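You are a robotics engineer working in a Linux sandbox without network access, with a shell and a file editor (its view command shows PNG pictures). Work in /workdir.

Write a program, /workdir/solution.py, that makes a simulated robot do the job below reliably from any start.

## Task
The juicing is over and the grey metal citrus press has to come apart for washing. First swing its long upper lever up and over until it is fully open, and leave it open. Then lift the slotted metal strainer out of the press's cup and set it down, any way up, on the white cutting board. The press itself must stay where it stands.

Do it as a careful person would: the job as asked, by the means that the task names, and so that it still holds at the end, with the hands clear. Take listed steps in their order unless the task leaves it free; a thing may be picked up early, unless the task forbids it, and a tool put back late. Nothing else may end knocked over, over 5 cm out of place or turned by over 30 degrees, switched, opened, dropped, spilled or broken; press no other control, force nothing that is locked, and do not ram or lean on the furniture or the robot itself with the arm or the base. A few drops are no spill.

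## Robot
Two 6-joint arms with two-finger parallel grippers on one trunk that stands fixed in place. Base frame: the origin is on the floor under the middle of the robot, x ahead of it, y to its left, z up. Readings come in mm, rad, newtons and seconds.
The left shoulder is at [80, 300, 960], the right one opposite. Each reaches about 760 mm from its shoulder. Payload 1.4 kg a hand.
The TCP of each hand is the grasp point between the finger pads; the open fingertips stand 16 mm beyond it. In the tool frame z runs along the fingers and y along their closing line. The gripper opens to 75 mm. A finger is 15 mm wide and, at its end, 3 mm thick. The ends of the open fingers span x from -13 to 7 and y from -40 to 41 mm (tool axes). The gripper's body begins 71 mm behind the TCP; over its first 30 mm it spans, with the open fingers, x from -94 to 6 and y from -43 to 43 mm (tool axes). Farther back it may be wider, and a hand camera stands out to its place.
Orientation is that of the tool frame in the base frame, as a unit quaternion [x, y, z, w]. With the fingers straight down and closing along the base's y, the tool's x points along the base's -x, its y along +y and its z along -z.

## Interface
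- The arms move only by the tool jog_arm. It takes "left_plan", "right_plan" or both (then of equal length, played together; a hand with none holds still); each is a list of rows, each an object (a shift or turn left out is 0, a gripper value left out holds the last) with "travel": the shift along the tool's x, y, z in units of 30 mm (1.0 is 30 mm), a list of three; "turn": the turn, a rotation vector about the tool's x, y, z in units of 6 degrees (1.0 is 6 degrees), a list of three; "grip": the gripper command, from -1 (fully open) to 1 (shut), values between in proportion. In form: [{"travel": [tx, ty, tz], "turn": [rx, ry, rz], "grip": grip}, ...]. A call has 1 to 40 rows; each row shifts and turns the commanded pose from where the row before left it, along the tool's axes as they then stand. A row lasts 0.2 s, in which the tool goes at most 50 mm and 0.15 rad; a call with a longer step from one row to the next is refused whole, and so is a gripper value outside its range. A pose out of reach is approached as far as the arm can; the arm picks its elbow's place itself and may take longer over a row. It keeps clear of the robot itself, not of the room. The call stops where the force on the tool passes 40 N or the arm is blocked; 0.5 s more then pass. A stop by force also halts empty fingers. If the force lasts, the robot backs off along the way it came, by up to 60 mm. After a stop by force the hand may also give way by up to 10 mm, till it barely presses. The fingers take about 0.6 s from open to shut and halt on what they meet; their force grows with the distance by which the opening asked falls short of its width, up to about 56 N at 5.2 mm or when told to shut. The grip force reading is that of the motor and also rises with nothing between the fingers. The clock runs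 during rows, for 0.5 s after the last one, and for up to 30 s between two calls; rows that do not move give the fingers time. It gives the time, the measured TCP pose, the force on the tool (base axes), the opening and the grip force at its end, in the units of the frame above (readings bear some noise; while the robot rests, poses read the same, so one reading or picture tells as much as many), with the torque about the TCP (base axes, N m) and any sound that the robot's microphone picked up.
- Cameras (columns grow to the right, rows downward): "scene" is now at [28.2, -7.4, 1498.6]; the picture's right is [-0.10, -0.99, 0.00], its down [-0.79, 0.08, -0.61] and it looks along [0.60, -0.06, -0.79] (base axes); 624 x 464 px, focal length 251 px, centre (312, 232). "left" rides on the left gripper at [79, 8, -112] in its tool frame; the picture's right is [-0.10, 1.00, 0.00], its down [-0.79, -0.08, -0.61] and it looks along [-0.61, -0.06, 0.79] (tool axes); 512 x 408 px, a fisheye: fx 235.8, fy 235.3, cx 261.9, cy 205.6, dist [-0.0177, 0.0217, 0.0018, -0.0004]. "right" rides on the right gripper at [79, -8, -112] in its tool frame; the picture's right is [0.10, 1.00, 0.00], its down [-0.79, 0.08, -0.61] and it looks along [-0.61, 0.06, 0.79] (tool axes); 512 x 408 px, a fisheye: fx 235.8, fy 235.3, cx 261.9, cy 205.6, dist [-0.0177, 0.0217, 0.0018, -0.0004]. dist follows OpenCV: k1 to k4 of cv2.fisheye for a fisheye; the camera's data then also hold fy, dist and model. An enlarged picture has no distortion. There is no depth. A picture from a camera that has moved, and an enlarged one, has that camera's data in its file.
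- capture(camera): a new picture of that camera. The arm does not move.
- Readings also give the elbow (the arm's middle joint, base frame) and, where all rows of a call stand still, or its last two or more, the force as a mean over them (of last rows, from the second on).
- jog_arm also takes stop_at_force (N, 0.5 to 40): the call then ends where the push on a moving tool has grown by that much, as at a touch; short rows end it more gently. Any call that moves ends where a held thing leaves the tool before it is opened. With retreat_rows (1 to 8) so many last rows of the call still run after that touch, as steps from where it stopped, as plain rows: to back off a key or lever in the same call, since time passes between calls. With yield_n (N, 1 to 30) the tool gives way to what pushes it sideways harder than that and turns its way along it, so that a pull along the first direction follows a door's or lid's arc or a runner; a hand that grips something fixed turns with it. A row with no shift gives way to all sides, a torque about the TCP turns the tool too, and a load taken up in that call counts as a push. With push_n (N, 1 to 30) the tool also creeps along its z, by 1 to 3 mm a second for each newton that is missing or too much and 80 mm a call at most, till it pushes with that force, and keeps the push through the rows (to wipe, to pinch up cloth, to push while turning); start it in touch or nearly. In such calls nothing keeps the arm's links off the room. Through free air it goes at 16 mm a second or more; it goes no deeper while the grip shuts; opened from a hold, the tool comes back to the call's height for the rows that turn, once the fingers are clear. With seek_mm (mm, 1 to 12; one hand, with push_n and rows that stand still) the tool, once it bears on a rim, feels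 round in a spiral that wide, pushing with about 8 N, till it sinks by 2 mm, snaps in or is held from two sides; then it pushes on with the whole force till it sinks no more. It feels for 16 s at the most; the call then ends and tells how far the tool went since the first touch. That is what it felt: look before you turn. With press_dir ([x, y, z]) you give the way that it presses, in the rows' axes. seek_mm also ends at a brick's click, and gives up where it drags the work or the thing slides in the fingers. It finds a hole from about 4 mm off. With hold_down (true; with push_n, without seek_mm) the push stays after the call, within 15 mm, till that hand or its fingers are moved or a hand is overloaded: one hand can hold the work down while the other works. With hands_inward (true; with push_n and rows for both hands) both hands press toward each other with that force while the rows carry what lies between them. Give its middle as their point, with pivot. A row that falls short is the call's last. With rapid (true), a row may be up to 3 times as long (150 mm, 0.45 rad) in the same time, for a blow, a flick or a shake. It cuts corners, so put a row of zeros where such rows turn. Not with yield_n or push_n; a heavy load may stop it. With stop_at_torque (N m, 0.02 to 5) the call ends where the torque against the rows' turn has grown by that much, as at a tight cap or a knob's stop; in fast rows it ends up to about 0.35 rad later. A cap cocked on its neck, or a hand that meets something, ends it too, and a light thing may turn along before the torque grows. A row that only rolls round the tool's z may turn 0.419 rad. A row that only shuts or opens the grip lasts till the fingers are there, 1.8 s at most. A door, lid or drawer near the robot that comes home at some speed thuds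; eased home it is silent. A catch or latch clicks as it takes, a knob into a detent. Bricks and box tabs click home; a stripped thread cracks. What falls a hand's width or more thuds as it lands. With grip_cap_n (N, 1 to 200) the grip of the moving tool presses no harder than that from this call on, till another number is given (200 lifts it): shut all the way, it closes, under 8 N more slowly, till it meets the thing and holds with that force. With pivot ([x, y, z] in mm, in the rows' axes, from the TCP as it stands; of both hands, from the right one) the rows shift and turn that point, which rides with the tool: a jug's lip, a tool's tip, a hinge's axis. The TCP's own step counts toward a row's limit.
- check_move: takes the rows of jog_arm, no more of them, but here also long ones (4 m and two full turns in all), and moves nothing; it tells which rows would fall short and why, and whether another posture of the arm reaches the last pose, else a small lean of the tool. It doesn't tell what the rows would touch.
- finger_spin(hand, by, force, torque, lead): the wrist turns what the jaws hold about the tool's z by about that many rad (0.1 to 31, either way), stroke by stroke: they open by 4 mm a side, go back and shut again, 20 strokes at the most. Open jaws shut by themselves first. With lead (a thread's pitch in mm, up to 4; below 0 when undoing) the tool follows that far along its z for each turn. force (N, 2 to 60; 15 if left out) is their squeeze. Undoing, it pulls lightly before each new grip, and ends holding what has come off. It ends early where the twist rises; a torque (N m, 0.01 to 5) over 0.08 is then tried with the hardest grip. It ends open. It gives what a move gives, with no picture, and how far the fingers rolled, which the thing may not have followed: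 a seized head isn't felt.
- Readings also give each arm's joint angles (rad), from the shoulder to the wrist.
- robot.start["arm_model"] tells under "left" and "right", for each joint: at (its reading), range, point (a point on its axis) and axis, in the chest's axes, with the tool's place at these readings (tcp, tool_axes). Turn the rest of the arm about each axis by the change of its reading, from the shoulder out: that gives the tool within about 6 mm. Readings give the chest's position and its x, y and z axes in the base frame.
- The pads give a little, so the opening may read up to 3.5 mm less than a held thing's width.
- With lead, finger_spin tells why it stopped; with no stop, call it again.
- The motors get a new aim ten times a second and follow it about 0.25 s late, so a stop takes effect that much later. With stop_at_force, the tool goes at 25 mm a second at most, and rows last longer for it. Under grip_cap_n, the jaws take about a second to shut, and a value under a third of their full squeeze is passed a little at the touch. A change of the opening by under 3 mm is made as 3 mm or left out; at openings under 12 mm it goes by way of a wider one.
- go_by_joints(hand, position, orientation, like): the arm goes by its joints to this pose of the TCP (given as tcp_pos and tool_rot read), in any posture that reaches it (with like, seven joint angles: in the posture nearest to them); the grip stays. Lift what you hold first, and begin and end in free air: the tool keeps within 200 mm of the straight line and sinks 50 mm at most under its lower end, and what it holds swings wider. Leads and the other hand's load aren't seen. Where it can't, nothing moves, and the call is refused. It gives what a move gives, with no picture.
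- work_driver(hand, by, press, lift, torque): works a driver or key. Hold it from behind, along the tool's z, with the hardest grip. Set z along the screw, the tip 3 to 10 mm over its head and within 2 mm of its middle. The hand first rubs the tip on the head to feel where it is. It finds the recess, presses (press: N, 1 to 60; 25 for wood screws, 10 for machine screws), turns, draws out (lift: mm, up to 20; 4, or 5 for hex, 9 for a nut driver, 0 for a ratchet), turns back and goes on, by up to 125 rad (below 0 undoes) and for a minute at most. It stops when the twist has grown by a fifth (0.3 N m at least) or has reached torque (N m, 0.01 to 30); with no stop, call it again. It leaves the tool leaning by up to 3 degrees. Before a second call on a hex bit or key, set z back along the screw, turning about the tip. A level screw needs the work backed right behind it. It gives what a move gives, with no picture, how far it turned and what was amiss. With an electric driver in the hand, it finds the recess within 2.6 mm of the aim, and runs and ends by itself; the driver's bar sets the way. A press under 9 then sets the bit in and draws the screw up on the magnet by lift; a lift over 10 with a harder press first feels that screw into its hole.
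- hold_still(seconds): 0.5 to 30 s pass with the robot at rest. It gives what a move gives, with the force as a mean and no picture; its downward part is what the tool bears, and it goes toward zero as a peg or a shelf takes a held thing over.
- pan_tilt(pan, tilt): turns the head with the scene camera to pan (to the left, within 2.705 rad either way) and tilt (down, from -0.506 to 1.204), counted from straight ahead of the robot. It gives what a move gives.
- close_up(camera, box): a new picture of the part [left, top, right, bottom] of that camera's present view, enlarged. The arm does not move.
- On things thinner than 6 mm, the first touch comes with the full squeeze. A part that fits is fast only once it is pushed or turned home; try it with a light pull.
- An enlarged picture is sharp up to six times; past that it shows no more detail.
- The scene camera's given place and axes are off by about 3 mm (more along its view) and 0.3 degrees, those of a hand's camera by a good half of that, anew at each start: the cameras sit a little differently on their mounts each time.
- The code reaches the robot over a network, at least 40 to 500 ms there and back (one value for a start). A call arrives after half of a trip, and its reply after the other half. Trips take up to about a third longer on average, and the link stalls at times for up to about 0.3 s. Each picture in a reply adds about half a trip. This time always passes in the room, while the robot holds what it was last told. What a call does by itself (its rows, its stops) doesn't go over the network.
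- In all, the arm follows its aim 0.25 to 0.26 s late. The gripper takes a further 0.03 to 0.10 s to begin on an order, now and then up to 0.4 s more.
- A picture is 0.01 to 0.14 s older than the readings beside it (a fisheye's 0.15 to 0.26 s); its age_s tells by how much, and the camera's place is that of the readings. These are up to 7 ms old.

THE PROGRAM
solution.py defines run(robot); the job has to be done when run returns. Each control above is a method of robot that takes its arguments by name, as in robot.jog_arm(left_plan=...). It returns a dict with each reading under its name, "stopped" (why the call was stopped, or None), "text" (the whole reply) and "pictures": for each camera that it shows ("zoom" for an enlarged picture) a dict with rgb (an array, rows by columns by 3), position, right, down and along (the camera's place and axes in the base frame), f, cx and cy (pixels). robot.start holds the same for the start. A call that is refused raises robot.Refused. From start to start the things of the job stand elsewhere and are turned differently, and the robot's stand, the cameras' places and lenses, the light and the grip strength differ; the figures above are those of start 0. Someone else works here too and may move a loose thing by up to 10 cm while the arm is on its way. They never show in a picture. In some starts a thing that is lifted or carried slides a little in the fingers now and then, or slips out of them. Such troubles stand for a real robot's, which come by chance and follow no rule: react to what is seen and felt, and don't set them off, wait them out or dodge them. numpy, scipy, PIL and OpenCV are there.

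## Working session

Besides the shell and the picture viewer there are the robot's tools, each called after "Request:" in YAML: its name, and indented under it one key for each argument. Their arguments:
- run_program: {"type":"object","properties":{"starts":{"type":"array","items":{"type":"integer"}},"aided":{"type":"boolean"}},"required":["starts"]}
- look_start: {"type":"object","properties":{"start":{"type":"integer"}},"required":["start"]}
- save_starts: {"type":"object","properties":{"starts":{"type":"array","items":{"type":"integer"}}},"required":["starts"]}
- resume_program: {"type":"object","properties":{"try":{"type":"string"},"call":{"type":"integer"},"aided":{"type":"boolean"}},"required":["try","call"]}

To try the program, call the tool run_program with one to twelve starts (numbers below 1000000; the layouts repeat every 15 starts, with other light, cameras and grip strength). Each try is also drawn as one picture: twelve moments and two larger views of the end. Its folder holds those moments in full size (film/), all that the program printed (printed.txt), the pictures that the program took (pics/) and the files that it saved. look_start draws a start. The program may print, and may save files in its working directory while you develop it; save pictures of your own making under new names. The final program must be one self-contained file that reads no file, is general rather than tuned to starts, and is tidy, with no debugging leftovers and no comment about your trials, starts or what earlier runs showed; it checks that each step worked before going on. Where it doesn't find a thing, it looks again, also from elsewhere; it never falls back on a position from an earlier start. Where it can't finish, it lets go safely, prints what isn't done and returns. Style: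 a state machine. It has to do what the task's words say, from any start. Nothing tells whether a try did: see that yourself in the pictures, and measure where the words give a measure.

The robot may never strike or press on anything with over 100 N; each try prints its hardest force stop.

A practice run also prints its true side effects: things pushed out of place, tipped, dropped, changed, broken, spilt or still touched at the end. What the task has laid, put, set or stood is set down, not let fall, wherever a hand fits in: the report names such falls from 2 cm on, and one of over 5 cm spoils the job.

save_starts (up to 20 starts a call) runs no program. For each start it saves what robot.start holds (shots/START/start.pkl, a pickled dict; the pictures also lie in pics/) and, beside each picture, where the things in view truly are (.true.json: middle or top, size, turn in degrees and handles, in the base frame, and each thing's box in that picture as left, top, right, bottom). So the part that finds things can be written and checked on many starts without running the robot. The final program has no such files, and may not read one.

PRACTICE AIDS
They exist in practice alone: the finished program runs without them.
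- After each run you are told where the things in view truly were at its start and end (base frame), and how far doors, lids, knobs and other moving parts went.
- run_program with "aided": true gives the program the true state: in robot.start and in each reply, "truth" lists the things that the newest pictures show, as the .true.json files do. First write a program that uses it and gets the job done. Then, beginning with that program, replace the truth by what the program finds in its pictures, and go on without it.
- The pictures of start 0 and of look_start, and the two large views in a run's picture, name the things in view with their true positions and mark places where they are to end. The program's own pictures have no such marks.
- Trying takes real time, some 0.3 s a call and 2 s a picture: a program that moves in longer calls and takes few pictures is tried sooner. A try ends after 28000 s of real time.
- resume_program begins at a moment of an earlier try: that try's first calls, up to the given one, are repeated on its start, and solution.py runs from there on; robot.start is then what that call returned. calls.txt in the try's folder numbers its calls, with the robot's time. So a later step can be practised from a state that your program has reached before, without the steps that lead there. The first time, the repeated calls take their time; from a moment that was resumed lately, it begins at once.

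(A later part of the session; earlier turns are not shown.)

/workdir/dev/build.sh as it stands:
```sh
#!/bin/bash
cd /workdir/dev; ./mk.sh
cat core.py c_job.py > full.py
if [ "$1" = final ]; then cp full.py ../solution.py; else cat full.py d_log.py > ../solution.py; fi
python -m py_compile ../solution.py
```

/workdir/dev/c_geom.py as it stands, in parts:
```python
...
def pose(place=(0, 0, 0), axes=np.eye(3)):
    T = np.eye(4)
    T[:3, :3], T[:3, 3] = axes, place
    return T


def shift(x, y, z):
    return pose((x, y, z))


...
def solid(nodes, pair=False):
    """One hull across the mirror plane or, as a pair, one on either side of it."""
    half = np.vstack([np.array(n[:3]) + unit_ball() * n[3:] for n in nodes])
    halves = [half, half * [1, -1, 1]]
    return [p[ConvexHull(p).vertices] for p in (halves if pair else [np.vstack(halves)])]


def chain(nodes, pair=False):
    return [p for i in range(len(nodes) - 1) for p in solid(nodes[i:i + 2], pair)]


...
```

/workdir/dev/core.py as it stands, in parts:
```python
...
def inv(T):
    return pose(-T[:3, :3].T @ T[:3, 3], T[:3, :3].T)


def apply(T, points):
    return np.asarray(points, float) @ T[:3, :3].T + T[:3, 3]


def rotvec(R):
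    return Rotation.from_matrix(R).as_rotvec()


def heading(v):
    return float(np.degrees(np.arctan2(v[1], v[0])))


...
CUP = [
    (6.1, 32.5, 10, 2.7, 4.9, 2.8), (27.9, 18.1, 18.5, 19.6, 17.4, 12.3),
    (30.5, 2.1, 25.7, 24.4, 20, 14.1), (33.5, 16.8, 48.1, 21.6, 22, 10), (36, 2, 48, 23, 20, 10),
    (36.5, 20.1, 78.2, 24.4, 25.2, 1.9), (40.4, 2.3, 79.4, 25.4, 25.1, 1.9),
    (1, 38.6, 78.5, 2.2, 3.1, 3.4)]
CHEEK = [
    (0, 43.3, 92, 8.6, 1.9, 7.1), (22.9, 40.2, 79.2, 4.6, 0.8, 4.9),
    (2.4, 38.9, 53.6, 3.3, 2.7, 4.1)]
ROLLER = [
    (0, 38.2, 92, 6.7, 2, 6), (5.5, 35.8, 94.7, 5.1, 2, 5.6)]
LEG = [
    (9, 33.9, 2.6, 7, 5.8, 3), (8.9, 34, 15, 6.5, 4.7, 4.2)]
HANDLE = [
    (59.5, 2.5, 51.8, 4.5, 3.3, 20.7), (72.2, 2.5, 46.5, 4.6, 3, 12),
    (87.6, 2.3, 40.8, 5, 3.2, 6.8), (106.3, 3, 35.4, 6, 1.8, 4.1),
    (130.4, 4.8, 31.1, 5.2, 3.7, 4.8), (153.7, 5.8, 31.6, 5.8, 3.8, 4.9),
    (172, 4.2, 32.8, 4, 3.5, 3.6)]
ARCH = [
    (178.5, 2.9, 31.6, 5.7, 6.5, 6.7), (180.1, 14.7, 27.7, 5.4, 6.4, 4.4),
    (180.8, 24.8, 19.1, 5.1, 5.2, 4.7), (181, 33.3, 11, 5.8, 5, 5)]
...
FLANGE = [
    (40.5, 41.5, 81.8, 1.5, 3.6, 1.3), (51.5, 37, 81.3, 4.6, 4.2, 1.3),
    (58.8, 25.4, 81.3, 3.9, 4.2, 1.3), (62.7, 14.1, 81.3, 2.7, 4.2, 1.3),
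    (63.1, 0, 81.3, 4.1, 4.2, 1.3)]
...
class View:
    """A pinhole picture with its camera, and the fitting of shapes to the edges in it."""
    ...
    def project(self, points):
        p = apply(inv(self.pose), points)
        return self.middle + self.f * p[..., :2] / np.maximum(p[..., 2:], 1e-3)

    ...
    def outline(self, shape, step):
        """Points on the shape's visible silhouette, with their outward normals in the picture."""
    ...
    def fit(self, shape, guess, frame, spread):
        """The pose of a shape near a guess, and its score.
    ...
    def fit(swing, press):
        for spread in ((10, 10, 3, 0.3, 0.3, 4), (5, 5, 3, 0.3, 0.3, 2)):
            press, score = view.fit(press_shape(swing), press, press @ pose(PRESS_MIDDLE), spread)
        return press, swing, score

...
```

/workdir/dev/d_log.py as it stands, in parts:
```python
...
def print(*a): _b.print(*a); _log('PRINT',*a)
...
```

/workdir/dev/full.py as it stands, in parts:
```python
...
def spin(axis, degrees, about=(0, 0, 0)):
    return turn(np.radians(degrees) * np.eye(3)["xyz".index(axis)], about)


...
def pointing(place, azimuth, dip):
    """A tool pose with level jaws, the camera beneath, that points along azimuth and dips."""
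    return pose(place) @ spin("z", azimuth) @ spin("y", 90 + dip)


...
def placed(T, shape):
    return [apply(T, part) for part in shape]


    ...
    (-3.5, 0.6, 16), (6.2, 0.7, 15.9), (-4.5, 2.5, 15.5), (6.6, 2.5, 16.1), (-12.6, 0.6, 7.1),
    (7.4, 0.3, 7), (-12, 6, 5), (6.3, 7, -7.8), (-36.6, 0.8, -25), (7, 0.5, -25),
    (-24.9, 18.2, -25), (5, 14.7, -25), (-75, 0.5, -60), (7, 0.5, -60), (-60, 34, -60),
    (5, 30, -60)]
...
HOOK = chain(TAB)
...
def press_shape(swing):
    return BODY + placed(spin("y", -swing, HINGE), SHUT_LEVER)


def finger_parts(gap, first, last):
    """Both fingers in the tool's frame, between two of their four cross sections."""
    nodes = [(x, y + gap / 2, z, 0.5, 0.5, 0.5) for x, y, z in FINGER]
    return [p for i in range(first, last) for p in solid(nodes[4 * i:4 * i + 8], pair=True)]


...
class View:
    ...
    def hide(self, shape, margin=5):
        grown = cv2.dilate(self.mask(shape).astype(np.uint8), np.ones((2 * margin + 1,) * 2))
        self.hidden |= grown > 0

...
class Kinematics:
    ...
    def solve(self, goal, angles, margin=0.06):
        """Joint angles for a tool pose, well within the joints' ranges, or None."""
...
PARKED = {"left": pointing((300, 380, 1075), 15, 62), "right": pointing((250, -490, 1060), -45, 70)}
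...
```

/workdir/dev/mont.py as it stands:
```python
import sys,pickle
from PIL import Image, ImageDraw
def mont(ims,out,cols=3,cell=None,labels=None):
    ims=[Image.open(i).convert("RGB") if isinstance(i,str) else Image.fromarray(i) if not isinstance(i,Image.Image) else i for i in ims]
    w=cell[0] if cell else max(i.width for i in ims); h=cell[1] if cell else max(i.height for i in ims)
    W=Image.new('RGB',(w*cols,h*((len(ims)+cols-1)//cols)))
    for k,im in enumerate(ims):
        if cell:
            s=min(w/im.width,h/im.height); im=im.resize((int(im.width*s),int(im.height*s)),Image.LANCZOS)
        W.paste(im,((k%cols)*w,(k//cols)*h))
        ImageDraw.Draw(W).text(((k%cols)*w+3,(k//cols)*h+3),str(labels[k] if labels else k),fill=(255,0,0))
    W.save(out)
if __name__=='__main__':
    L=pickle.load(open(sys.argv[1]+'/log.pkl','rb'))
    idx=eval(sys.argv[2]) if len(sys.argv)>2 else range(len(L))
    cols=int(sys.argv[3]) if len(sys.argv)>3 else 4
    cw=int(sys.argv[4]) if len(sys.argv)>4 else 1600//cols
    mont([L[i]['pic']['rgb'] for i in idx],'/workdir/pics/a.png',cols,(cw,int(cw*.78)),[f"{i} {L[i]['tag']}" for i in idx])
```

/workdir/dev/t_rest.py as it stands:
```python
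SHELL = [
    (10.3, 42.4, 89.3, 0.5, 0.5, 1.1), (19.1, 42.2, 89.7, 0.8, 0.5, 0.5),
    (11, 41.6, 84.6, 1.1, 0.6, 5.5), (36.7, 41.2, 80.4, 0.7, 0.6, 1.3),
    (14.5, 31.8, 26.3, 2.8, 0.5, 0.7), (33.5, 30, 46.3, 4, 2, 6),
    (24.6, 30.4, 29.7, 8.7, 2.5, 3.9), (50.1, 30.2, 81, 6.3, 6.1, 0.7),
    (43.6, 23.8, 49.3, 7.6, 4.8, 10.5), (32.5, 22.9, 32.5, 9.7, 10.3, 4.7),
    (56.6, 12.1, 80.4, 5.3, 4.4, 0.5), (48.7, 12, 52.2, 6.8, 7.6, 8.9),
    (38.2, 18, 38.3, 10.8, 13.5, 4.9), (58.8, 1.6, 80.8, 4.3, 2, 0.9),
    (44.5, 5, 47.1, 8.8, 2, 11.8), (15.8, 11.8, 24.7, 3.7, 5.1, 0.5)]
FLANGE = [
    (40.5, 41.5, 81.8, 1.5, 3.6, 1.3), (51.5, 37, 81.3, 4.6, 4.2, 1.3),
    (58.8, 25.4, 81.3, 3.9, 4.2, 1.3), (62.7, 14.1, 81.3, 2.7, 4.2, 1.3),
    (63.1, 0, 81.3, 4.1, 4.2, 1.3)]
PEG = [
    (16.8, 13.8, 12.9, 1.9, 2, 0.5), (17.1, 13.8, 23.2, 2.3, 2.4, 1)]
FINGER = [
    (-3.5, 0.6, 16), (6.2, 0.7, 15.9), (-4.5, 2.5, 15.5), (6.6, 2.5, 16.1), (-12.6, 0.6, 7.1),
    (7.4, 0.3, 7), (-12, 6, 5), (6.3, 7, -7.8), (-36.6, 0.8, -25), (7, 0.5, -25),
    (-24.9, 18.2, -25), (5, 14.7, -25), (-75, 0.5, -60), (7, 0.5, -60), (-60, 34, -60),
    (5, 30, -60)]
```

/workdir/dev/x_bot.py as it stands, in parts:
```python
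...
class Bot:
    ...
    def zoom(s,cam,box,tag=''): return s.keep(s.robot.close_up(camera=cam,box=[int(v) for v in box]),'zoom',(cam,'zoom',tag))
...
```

View /workdir/runs/015_start18/film.png

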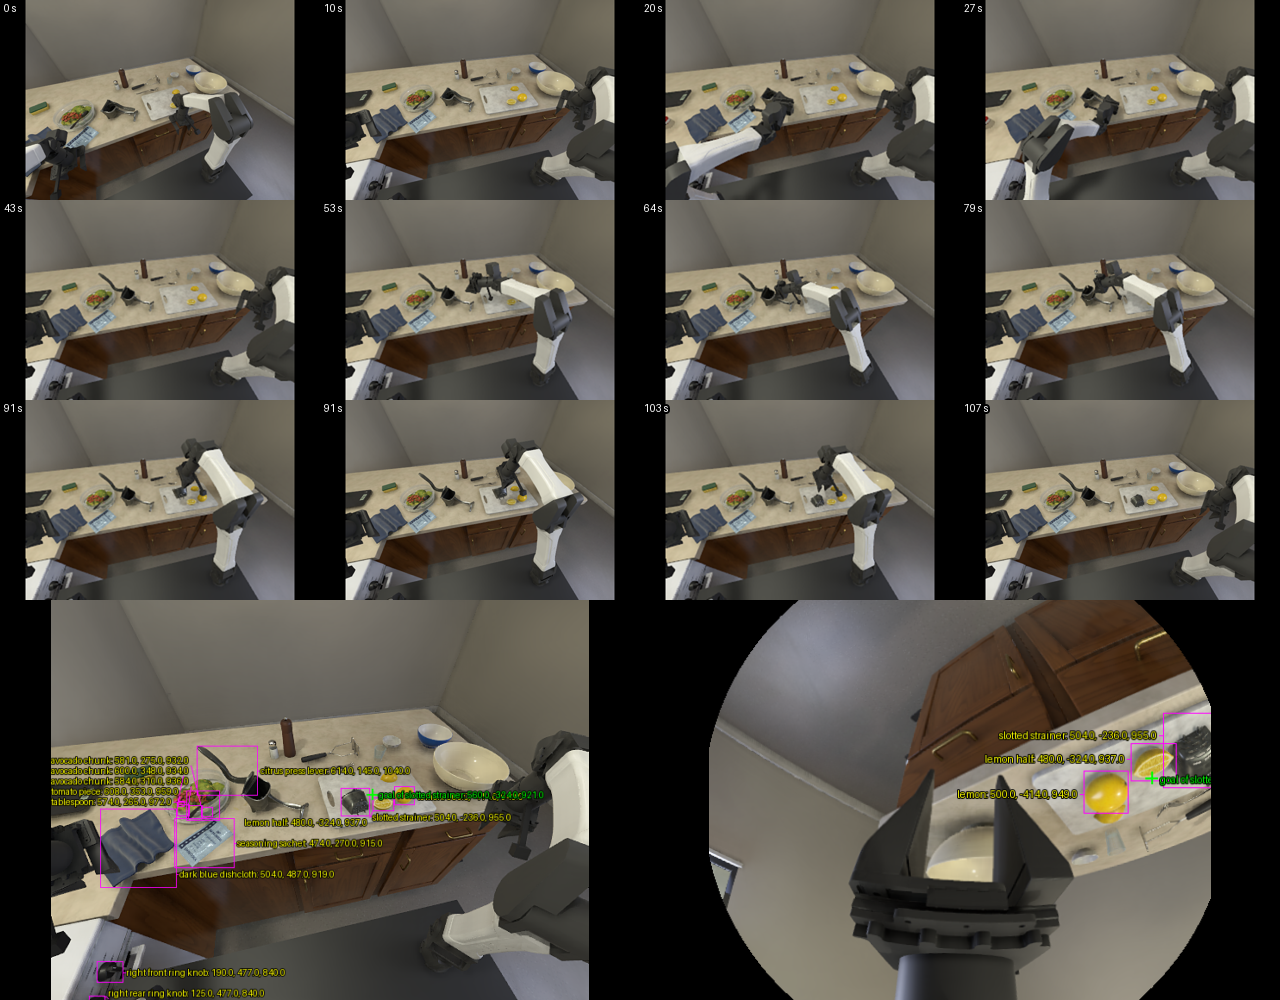

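```bash
cd /workdir/dev; cat > an1.py <<'E'
import pickle,sys,numpy as np
from core import *
np.set_printoptions(suppress=True,precision=1,linewidth=200,floatmode='fixed',sign=' ')
for r in sys.argv[1:]:
    F=[f for f in pickle.load(open(f'../runs/{r}/fits.pkl','rb')) if f[4]==34 and f[1][1,3]<f[8][1,3]-90 and abs(heading(f[6][:3,2])-63)<15]
    ref=F[-1][8]; print(r)
    for f in F:
        T=inv(ref)@f[8]; print('  pic',f[0],'hook',apply(T,[72,0,76])-[72,0,76],'rot',np.degrees(rotvec(T[:3,:3])),'sc %.2f'%f[9],'tip',apply(inv(f[8])@f[6],[0,0,16]))
E
python an1.py 015_start18 015_start4 015_start7
cat > ov.py <<'E'
import pickle,sys,glob,json,numpy as np
from full import *
from PIL import Image
from mont import mont
def load(run,pic):
    J=[j for j in sorted(glob.glob(f'/workdir/runs/{run}/pics/*.json')) if not j.endswith('true.json')]
    J=[j for j in J if '/000_' not in j and (j.endswith('zoom.json') or j.endswith('scene.json'))]
    return J
def view_of(run,f):
    for j in load(run,0):
        d=json.load(open(j))
        if abs(d.get('f',0)-f[2])<0.06 and np.linalg.norm(np.array(d['position'])-f[1][:3,3])<5:
            c=(abs(d['f']-f[2])+np.linalg.norm(np.array(d['position'])-f[1][:3,3]),j,d)
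            yield c
def mkview(png,f):
    V=View.__new__(View); V.rgb=np.array(Image.open(png).convert('RGB')); V.size=np.array(V.rgb.shape[1::-1]); V.f=f[2]; V.middle=f[3]; V.pose=f[1]; V.hidden=np.zeros(V.rgb.shape[:2],bool); return V
def draw(V,shape,col=(0,255,0),im=None,z=2):
    im=cv2.resize(((V.rgb/255.)**.7*255).astype(np.uint8),None,fx=z,fy=z,interpolation=cv2.INTER_CUBIC) if im is None else im
    p,n=V.outline(shape,3)
    for u in V.project(p): cv2.circle(im,tuple(int(round(x*z*4-2)) for x in u),3,col,-1,shift=2)
    return im
E
head -c 600 ../runs/015_start7/pics/$(ls ../runs/015_start7/pics | grep zoom.json | sed -n 14p); ls ../runs/015_start7/pics | grep -c png
```

```text
015_start18
  pic 11 hook [-0.4  1.7  0.2] rot [-0.2 -0.4 -0.1] sc 0.60 tip [ 150.0    6.5  147.3]
  pic 12 hook [-1.2 -0.2 -1.1] rot [-0.3  0.4 -0.9] sc 0.56 tip [ 112.1    2.5   95.0]
  pic 13 hook [ 0.2  1.6  1.7] rot [-0.2 -0.1 -0.0] sc 0.59 tip [87.6 -1.9 79.2]
  pic 14 hook [ 0.4  0.3  0.4] rot [-0.2 -0.1  0.1] sc 0.64 tip [ 75.6   1.9  81.8]
  pic 15 hook [ 0.0 -0.0  0.0] rot [ 0.0  0.0  0.0] sc 0.58 tip [ 70.1   0.3  73.9]
015_start4
  pic 11 hook [-0.7  2.7 -1.4] rot [-0.0 -1.0  0.1] sc 0.58 tip [ 150.0    2.0  158.8]
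  pic 12 hook [-1.4  0.3 -1.8] rot [ 0.0 -0.6  0.1] sc 0.58 tip [114.4  -0.7  89.1]
  pic 13 hook [-0.7  0.6  0.2] rot [ 0.0 -1.2  0.6] sc 0.57 tip [ 87.2   0.2  82.9]
  pic 14 hook [-0.6  0.5  0.2] rot [-0.1 -1.1  0.7] sc 0.55 tip [ 77.9   0.2  74.6]
  pic 15 hook [-3.3  0.7  0.2] rot [-0.5 -1.3  0.5] sc 0.56 tip [ 73.3   0.2  74.8]
  pic 16 hook [-1.5  0.1  0.2] rot [ 0.3 -1.0  0.6] sc 0.60 tip [ 67.7   0.4  74.9]
  pic 17 hook [-0.8  0.3  0.1] rot [ 0.1 -1.0  0.6] sc 0.62 tip [69.1 -0.8 75.3]
  pic 18 hook [ 0.0  0.0  0.0] rot [ 0.0  0.0  0.0] sc 0.56 tip [ 70.0   0.7  73.6]
015_start7
  pic 11 hook [-3.2 -0.6  2.5] rot [ 0.6 -1.7  0.9] sc 0.54 tip [ 145.9   11.6  150.4]
  pic 12 hook [-1.7  0.0  1.1] rot [ 0.1 -1.0  0.6] sc 0.55 tip [113.7  -5.5  85.9]
  pic 13 hook [-1.3  0.2  1.4] rot [ 0.5 -1.4  0.9] sc 0.54 tip [ 89.5   0.5  82.0]
  pic 14 hook [-4.7  0.9 -0.2] rot [-0.4 -2.0  0.8] sc 0.58 tip [79.1 -0.3 77.5]
  pic 15 hook [-1.7  0.4  0.1] rot [ 0.4 -1.2  0.8] sc 0.62 tip [ 64.8   1.4  81.1]
  pic 16 hook [-4.5  1.4 -0.5] rot [-0.4 -2.0  0.8] sc 0.58 tip [74.7 -3.0 72.0]
  pic 17 hook [-1.2  0.8 -0.3] rot [ 0.4 -1.0  0.9] sc 0.60 tip [ 66.6   2.5  74.0]
  pic 18 hook [-0.9  0.2  0.3] rot [ 0.4 -1.0  1.0] sc 0.59 tip [ 68.5   0.8  76.8]
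  pic 19 hook [ 0.0 -0.0  0.0] rot [ 0.0  0.0  0.0] sc 0.57 tip [ 70.8   0.2  71.6]
{"position": [449.7, -84.4, 964.1], "right": [-0.9119, 0.4027, -0.0786], "down": [-0.182, -0.2252, 0.9572], "along": [0.3678, 0.8873, 0.2787], "f": 551.2, "cx": 274.0, "cy": 349.0, "age_s": 0.187}32
```

```bash
cd /workdir/dev; cat > ov.py <<'E'
import pickle,sys,glob,json,numpy as np
from full import *
from PIL import Image
from mont import mont
def png_of(run,f):
    c=[]
    for j in glob.glob(f'/workdir/runs/{run}/pics/*.json'):
        d=json.load(open(j))
        if 'position' in d and 'dist' not in d: c.append((abs(d['f']-f[2])*10+abs(d['cx']-f[3][0])+abs(d['cy']-f[3][1])+np.linalg.norm(np.array(d['position'])-f[1][:3,3]),j,d['position']))
    return min(c)[1][:-4]+'png'
def mkview(run,f,pngs={}):
    if run not in pngs: pngs[run]=[p for p in sorted(glob.glob(f'/workdir/runs/{run}/pics/*.png')) if '/000_' not in p]
    L=[p for p in pngs[run] if abs(json.load(open(p[:-3]+'json')).get('f',0)-f[2])<.06 and abs(json.load(open(p[:-3]+'json'))['cy']-f[3][1])<.1 and np.linalg.norm(np.array(json.load(open(p[:-3]+'json'))['position'])-f[1][:3,3])<6]
    png=min(L,key=lambda p:abs(pngs[run].index(p)+1-f[0]))
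    V=View.__new__(View); V.png=png; V.rgb=np.array(Image.open(png).convert('RGB')); V.size=np.array(V.rgb.shape[1::-1]); V.f=f[2]; V.middle=f[3]; V.pose=f[1]; V.hidden=np.zeros(V.rgb.shape[:2],bool); return V
def draw(V,shape,col=(0,255,0),im=None,z=2):
    im=cv2.resize(((V.rgb/255.)**.7*255).astype(np.uint8),None,fx=z,fy=z,interpolation=cv2.INTER_CUBIC) if im is None else im
    p,n=V.outline(shape,4)
    for u in V.project(p): cv2.circle(im,tuple(int(round(x*z*4-2)) for x in u),4,col,-1,shift=2)
    return im
if __name__=='__main__':
    run=sys.argv[1]; F=pickle.load(open(f'../runs/{run}/fits.pkl','rb')); ims=[]
    for k in map(int,sys.argv[2:]):
        f=[f for f in F if f[0]==k][-1]; V=mkview(run,f); print(V.png); V.hide(placed(f[6],finger_parts(22,0,3)))
        im=draw(V,placed(f[8],press_shape(143)+HOOK)); V.hidden[:]=0; draw(V,placed(f[6],finger_parts(22,0,3)),(255,0,0),im); ims.append(im[::-1,::-1].copy())
    mont(ims,'/tmp/m.png',2,(800,800))
E
python ov.py 015_start7 16 17
```

```text
/workdir/runs/015_start7/pics/047_zoom.png
/workdir/runs/015_start7/pics/050_zoom.png
```

View /tmp/m.png

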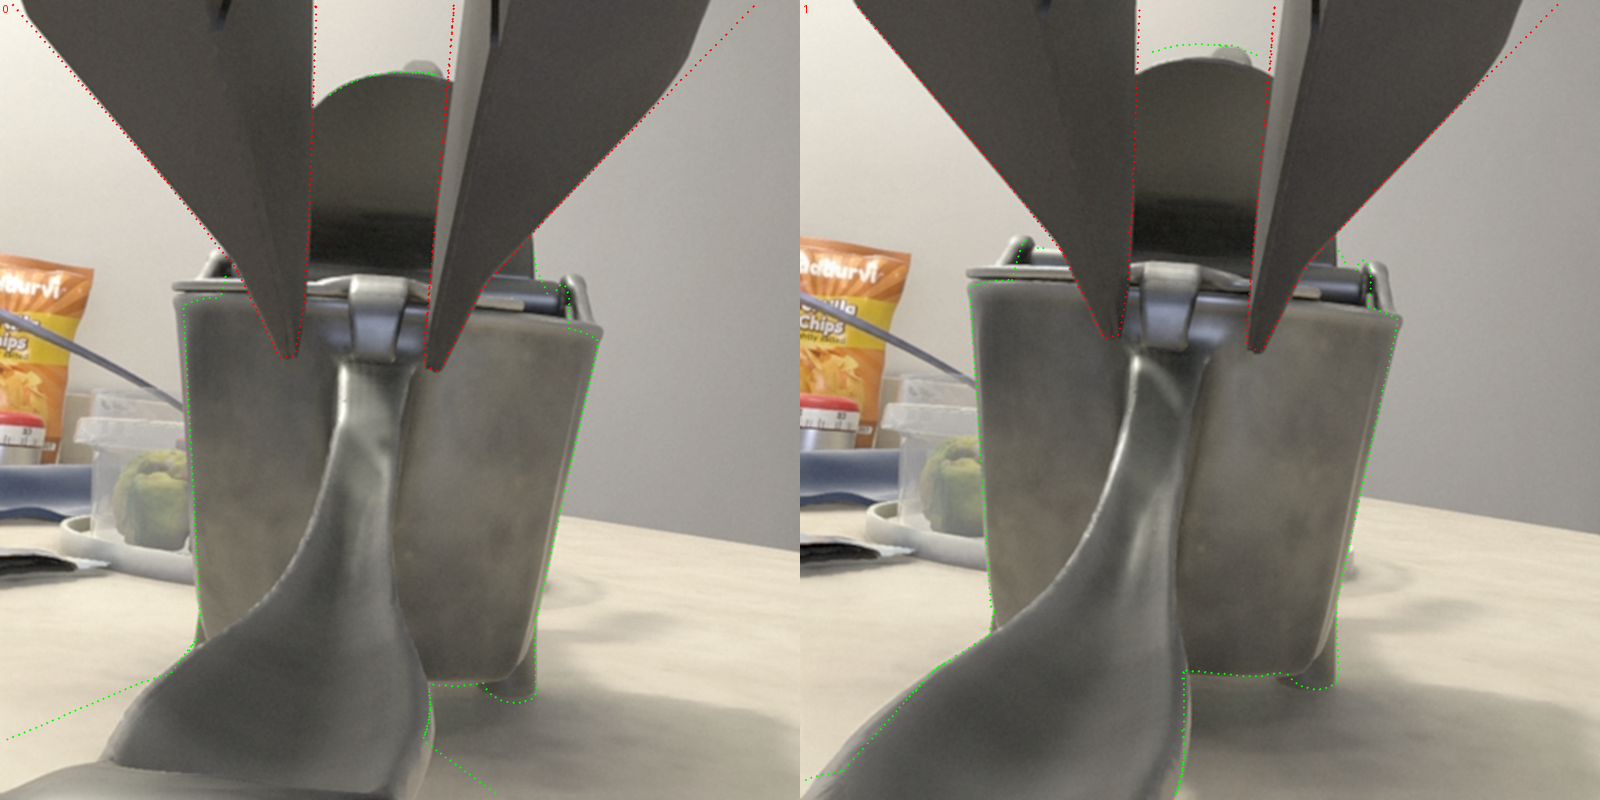

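```bash
cd /workdir/dev; cat > an2.py <<'E'
from ov import *
np.set_printoptions(suppress=True,precision=1,linewidth=200,floatmode='fixed',sign=' ')
RIM=solid(CUP)+solid(LEG,pair=True)+chain(FLANGE,pair=True)+HOOK
REST=solid(CHEEK,pair=True)+solid(ROLLER)+chain(HANDLE[1:])+chain(ARCH,pair=True)
def vA(V,f):
    V.hide(placed(f[8],chain(HANDLE[1:])+chain(ARCH,pair=True)),14)
    return V.fit(placed(np.eye(4),RIM),f[8],f[8]@shift(50,0,75),(4,3,3,1,1,1))
def vB(V,f):
    V.hide(placed(f[8],chain(HANDLE[1:])+chain(ARCH,pair=True)),14)
    return V.fit(RIM+solid(CHEEK,pair=True),f[8],f[8]@shift(50,0,75),(4,3,3,1,1,1))
ims=[]
for r,gap in (('015_start18',22),('015_start4',22),('015_start7',22),('011_start3',28)):
    F=[f for f in pickle.load(open(f'../runs/{r}/fits.pkl','rb')) if f[4]==34 and f[1][1,3]<f[8][1,3]-90 and abs(heading(f[6][:3,2])-63)<15]
    ref=F[-1][8]; print(r)
    for f in F[1:]:
        out=[]
        for v in (vA,vB):
            V=mkview(r,f); V.hide(placed(f[6],finger_parts(gap,0,3))); P,sc=v(V,f)
            T=inv(ref)@P; out+=[apply(T,[72,0,76])-[72,0,76],np.degrees(rotvec(T[:3,:3])),'%.2f'%sc]
        print('  pic',f[0],*out,'tip',apply(inv(P)@f[6],[0,0,16]))
    ims.append(draw(V,placed(P,RIM+solid(CHEEK,pair=True)))[::-1,::-1][200:900].copy())
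mont(ims,'/tmp/m.png',2,(800,550))
E
OMP_NUM_THREADS=1 python an2.py
```

```text
015_start18
  pic 12 [-1.6 -0.2 -2.5] [-0.6  1.1 -1.1] 0.58 [-0.2  0.1 -0.7] [-0.3  0.7 -0.7] 0.66 tip [ 111.1    2.1   94.8]
  pic 13 [-1.3  1.4 -0.2] [-0.2  0.2 -0.2] 0.70 [-1.1  1.3 -0.3] [-0.3  0.5 -0.4] 0.68 tip [88.8 -1.6 81.3]
  pic 14 [-0.7  0.4 -1.3] [ 0.1  0.6  0.4] 0.69 [-0.7  0.3 -1.4] [ 0.0  0.7  0.2] 0.64 tip [ 76.6   2.0  83.7]
  pic 15 [-0.7  0.0 -1.2] [-0.0  0.3  0.1] 0.67 [-0.4  0.1 -1.1] [-0.0  0.6  0.1] 0.66 tip [ 70.5   0.2  75.1]
015_start4
  pic 12 [-3.0  0.2 -4.6] [-0.1  0.4 -0.0] 0.65 [-2.8  0.2 -4.7] [-0.0  0.7 -0.0] 0.59 tip [115.5  -0.5  92.9]
  pic 13 [-1.7  0.7 -1.7] [ 0.2 -0.3  0.8] 0.67 [-3.6  1.2  1.2] [-0.4 -2.1  0.5] 0.64 tip [90.2 -0.4 81.6]
  pic 14 [-2.0  0.4 -1.4] [ 0.5 -0.5  0.9] 0.65 [-1.9  0.3 -1.4] [ 0.4 -0.4  0.8] 0.60 tip [ 79.2   0.4  76.3]
  pic 15 [-1.7  0.1 -1.2] [ 0.3 -0.6  0.7] 0.69 [-1.5  0.1 -1.3] [ 0.1 -0.3  0.6] 0.66 tip [ 71.5   0.8  76.2]
  pic 16 [-2.2  0.3 -1.3] [ 0.4 -0.4  0.9] 0.70 [-2.1  0.4 -1.4] [ 0.4 -0.2  1.1] 0.67 tip [ 68.4   0.1  76.5]
  pic 17 [-1.7  0.4 -1.3] [ 0.4 -0.4  0.9] 0.71 [-1.6  0.5 -1.3] [ 0.3 -0.4  1.0] 0.67 tip [70.0 -0.9 76.8]
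  pic 18 [-1.3  0.1 -1.6] [ 0.0  0.3  0.3] 0.68 [-1.4  0.2 -1.8] [ 0.1  0.3  0.4] 0.66 tip [ 71.5   0.5  75.4]
015_start7
  pic 12 [-4.1 -0.1 -2.1] [-0.0 -0.3  0.5] 0.65 [-3.9 -0.3 -2.2] [-0.0 -0.1  0.1] 0.61 tip [115.8  -4.8  89.8]
  pic 13 [-3.9  0.2 -2.4] [ 0.3 -0.8  0.9] 0.59 [-2.1  0.4 -0.4] [ 0.4 -0.5  1.1] 0.60 tip [ 90.2   0.3  84.1]
  pic 14 [-2.5  0.2 -0.5] [ 0.6 -1.5  0.8] 0.65 [-4.7  0.7  0.2] [-0.4 -2.3  0.5] 0.66 tip [79.1 -0.1 77.0]
  pic 15 [-2.4  0.6 -1.6] [ 0.5 -0.5  1.3] 0.68 [-2.3  0.6 -1.6] [ 0.4 -0.4  1.2] 0.64 tip [ 65.3   1.2  82.7]
  pic 16 [-4.8  1.3  0.2] [-0.4 -2.7  0.6] 0.71 [-4.7  1.3  0.2] [-0.4 -2.7  0.6] 0.69 tip [74.9 -2.9 71.2]
  pic 17 [-1.7  1.0 -1.5] [ 0.5 -0.2  1.2] 0.71 [-1.6  0.9 -1.4] [ 0.5 -0.2  1.1] 0.66 tip [ 66.9   2.4  75.1]
  pic 18 [-1.7  0.4 -1.0] [ 0.5 -0.5  1.3] 0.68 [-1.5  0.2 -0.9] [ 0.6 -0.3  1.1] 0.66 tip [ 69.1   0.8  77.8]
  pic 19 [-2.7 -0.2 -3.6] [ 0.0  0.6 -0.1] 0.68 [-2.6 -0.5 -3.6] [-0.1  0.7 -0.5] 0.66 tip [ 73.4   0.7  75.2]
011_start3
  pic 12 [ 5.7  0.4  3.7] [ 0.7  0.4  0.2] 0.58 [ 2.6  0.2 -0.3] [ 0.6  1.2  0.0] 0.63 tip [ 111.4    1.0   97.1]
  pic 13 [-0.6 -0.3 -2.8] [ 0.7  0.4 -0.1] 0.59 [ 1.5 -0.1 -0.6] [ 0.4  0.1 -0.0] 0.58 tip [ 92.4   0.7  83.5]
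  pic 14 [-0.1 -0.4 -2.4] [ 0.6  0.4  0.1] 0.63 [-0.2 -0.4 -2.4] [ 0.6  0.4  0.2] 0.62 tip [ 77.8   0.8  79.2]
  pic 15 [-0.2 -0.6 -2.5] [ 0.6  0.8 -0.1] 0.63 [-0.3 -0.6 -2.5] [ 0.6  0.6 -0.0] 0.60 tip [ 72.5   0.8  78.1]
  pic 16 [ 0.2 -0.7 -2.6] [ 0.4  0.7 -0.2] 0.62 [ 0.1 -0.5 -2.6] [ 0.5  0.6  0.1] 0.60 tip [ 70.6   0.9  77.5]
```

View /tmp/m.png

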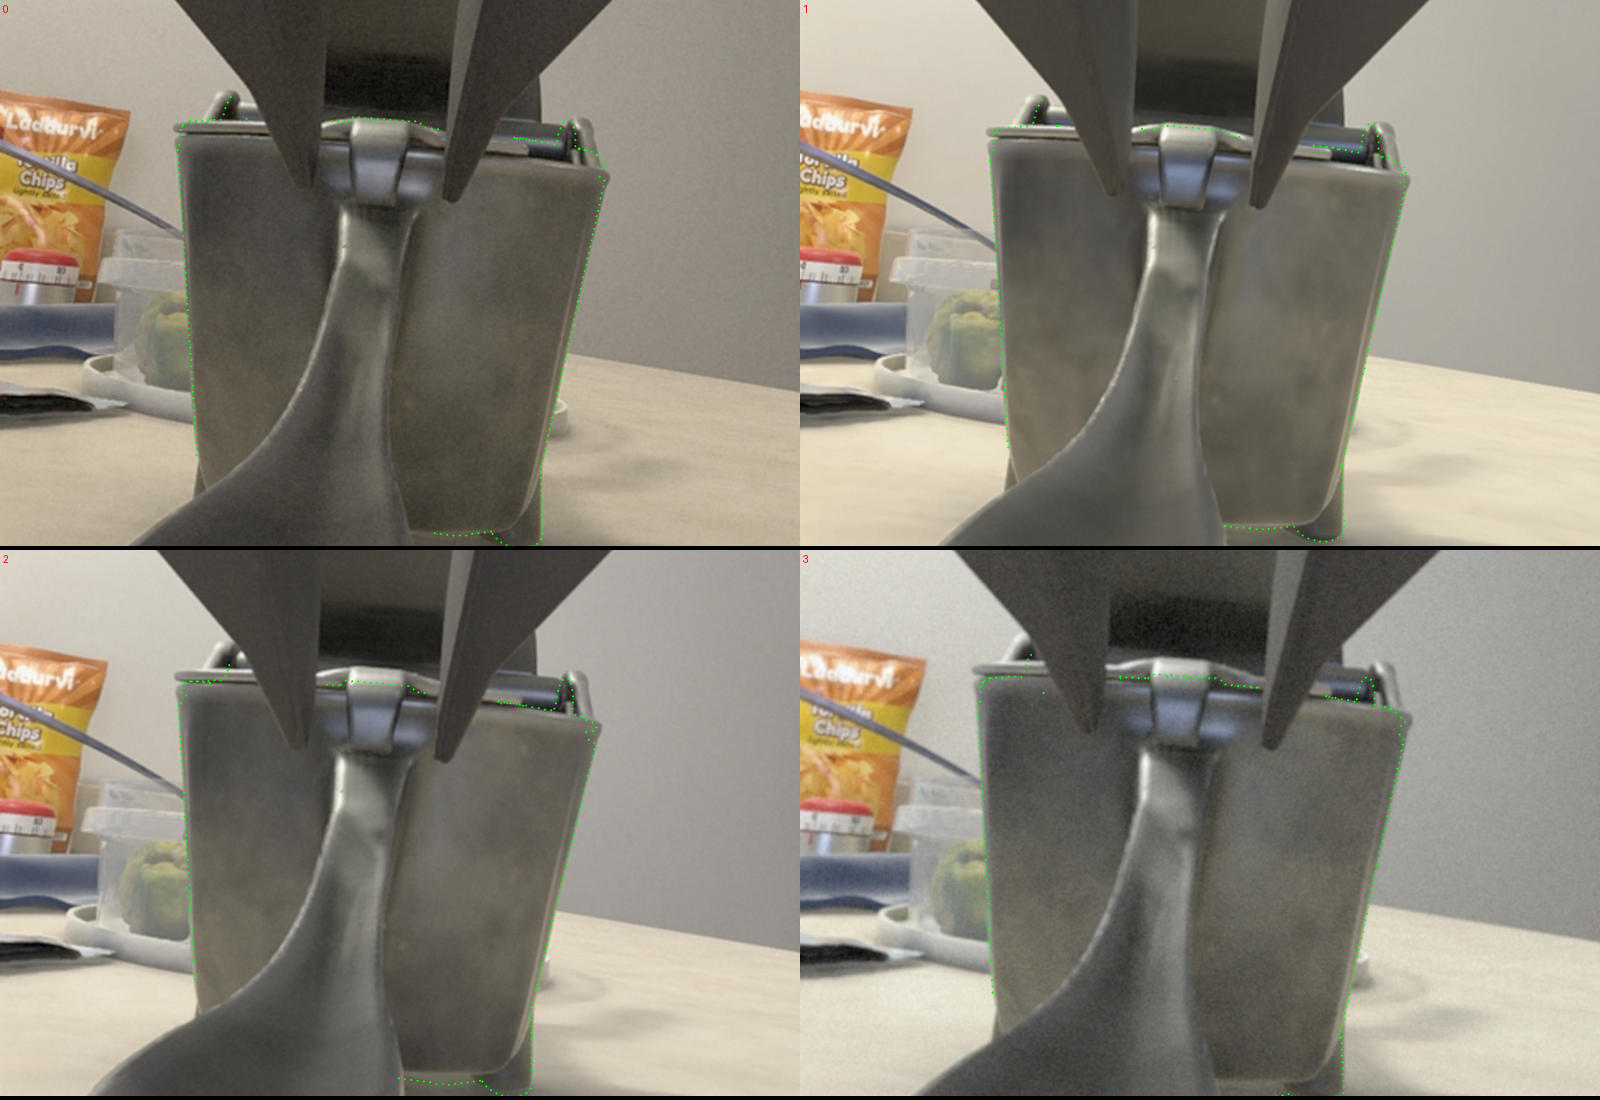

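```bash
cd /workdir/dev; cat > an3.py <<'E'
from ov import *
np.set_printoptions(suppress=True,precision=1,linewidth=200,floatmode='fixed',sign=' ')
run='014_start3'; F=pickle.load(open(f'../runs/{run}/fits.pkl','rb')); P=[p for p in sorted(glob.glob(f'../runs/{run}/pics/*zoom.png'))]
ims=[]
for k in (4,24):
    f=[f for f in F if f[0]==k][-1]; d=json.load(open(P[k+1][:-3]+'json')); V=View({**d,'rgb':np.array(Image.open(P[k+1]).convert('RGB'))}); print(d,apply(inv(f[8]),V.pose[:3,3]))
    sh=press_shape(143)+HOOK+chain(FLANGE,pair=True)
    V.hide(placed(f[6],finger_parts(26,0,3)),10)
    T,sc=V.fit(sh,f[8],f[8]@shift(60,0,80),(8,3,8,1,3,1)); print(sc)
    im=draw(V,placed(T,sh)); V.hidden[:]=0; V.hide(placed(T,sh),2)
    g=T@inv(f[8])@f[6]; H,sc=V.fit(finger_parts(26,0,2),g,g,(3,.3,3,.5,1,.5)); print(sc,apply(inv(T)@H,[0,0,16]),apply(inv(f[8])@f[6],[0,0,16]))
    draw(V,placed(H,finger_parts(26,0,3)),(255,0,0),im); ims.append(im[::-1,::-1].copy())
mont(ims,'/tmp/m.png',2,(800,800))
E
OMP_NUM_THREADS=1 python an3.py
```

```text
{'position': [383.1, 148.1, 975.9], 'right': [0.4422, 0.892, 0.0942], 'down': [-0.3836, 0.0931, 0.9188], 'along': [0.8108, -0.4424, 0.3833], 'f': 883.8, 'cx': 229.0, 'cy': 521.2, 'age_s': 0.168} [  68.1 -209.6   63.0]
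0.2150882661168455
0.37059771810768044 [88.2 -0.6 72.7] [73.5 -0.8 73.3]
{'position': [383.0, 148.1, 975.8], 'right': [0.4422, 0.892, 0.0942], 'down': [-0.3834, 0.0931, 0.9188], 'along': [0.8108, -0.4424, 0.3832], 'f': 877.1, 'cx': 218.1, 'cy': 515.7, 'age_s': 0.182} [  65.6 -208.2   62.5]
0.23365265253715634
0.3128908560106961 [ 80.2   0.3  68.5] [ 70.9   0.3  75.3]
```

View /tmp/m.png

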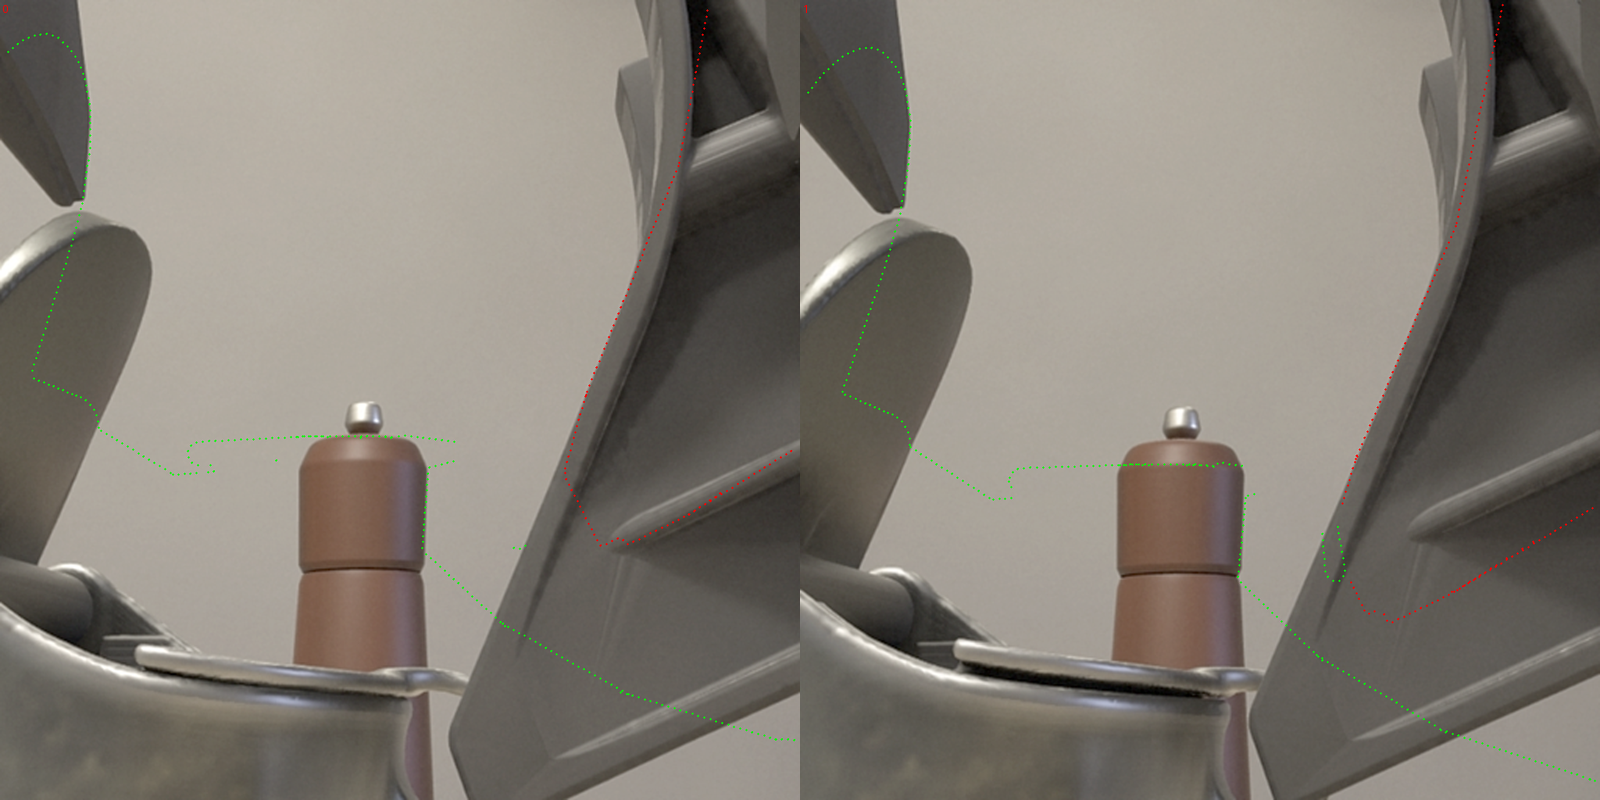

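```bash
cd /workdir/dev; sed -i 's/(-36.6, 0.8, -25)/(-43.3, 0.8, -25)/; s/(-75, 0.5, -60)/(-86, 0.5, -60)/' t_rest.py; ./build.sh; python - <<'E'
import pickle,numpy as np
from full import *
np.set_printoptions(suppress=True,precision=2,linewidth=200)
st=pickle.load(open('../runs/012_start3/states.pkl','rb'))[6][2]['start']
K=Kinematics(st['arm_model']['left'],np.array(st['chest position']))
q0=K.solve(PARKED['left'],K.zero)
for h in ((550,112),(650,112),(550,212),(600,162),(480,150)):
    P=pose((*h,910))@spin('z',243); print(h)
    for y,z in ((-230,125),(-230,90),(-200,110)):
        row=[]
        for d in (5,15,25,35,45):
            T=P@pointing((72,y,z),90,d)@shift(-79,-8,112); q=K.solve(T,q0)
            row.append('-' if q is None else '%d:%s'%(d,q[1:4].round(1)))
        print('  ',y,z,*row)
E
```

```text
(550, 112)
   -230 125 5:[-0.4  2.3 -0.3] 15:[-0.3  2.2 -0.1] 25:[-0.2  2.1  0.1] 35:[-0.1  1.9  0.3] 45:[0.1 1.8 0.5]
   -230 90 5:[-0.3  2.4 -0.5] 15:[-0.2  2.3 -0.2] 25:[-0.1  2.2 -0. ] 35:[-0.   2.   0.2] 45:[0.1 1.9 0.4]
   -200 110 5:[-0.2  2.3 -0.4] 15:[-0.1  2.1 -0.2] 25:[-0.  2.  0.] 35:[0.1 1.9 0.3] 45:[0.2 1.7 0.5]
(650, 112)
   -230 125 5:[-0.   2.  -0.4] 15:[ 0.1  1.9 -0.1] 25:[0.2 1.7 0.1] 35:[0.3 1.5 0.4] 45:[0.4 1.4 0.6]
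   -230 90 5:[ 0.   2.1 -0.5] 15:[ 0.1  2.  -0.3] 25:[ 0.2  1.8 -0. ] 35:[0.3 1.7 0.2] 45:[0.4 1.5 0.5]
   -200 110 5:[ 0.1  2.  -0.4] 15:[ 0.2  1.8 -0.2] 25:[0.3 1.6 0.1] 35:[0.4 1.4 0.3] 45:[0.5 1.2 0.6]
(550, 212)
   -230 125 5:[-0.5  2.4 -0.2] 15:[-0.4  2.3 -0. ] 25:[-0.3  2.2  0.2] 35:[-0.2  2.   0.3] 45:[-0.1  1.9  0.5]
   -230 90 5:[-0.5  2.5 -0.4] 15:[-0.4  2.4 -0.2] 25:[-0.3  2.3  0. ] 35:[-0.2  2.2  0.2] 45:[-0.1  2.1  0.4]
   -200 110 5:[-0.4  2.4 -0.4] 15:[-0.3  2.3 -0.1] 25:[-0.2  2.1  0.1] 35:[-0.1  2.   0.3] 45:[0.  1.9 0.5]
(600, 162)
   -230 125 5:[-0.3  2.3 -0.3] 15:[-0.2  2.1 -0.1] 25:[-0.1  2.   0.1] 35:[0.  1.8 0.3] 45:[0.2 1.7 0.5]
   -230 90 5:[-0.2  2.4 -0.5] 15:[-0.1  2.2 -0.3] 25:[-0.1  2.1 -0. ] 35:[0.1 2.  0.2] 45:[0.2 1.8 0.4]
   -200 110 5:[-0.1  2.2 -0.4] 15:[-0.   2.1 -0.2] 25:[0.  1.9 0. ] 35:[0.2 1.8 0.3] 45:[0.3 1.6 0.5]
(480, 150)
   -230 125 5:[-0.7  2.5 -0.1] 15:[-0.6  2.4  0.1] 25:[-0.5  2.3  0.2] 35:[-0.4  2.2  0.4] 45:[-0.2  2.1  0.5]
   -230 90 5:[-0.7  2.6 -0.2] 15:[-0.6  2.5 -0.1] 25:[-0.5  2.4  0.1] 35:[-0.4  2.3  0.2] 45:[-0.2  2.2  0.4]
   -200 110 5:[-0.6  2.5 -0.3] 15:[-0.5  2.4 -0.1] 25:[-0.4  2.3  0.1] 35:[-0.2  2.1  0.3] 45:[-0.1  2.   0.5]
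```

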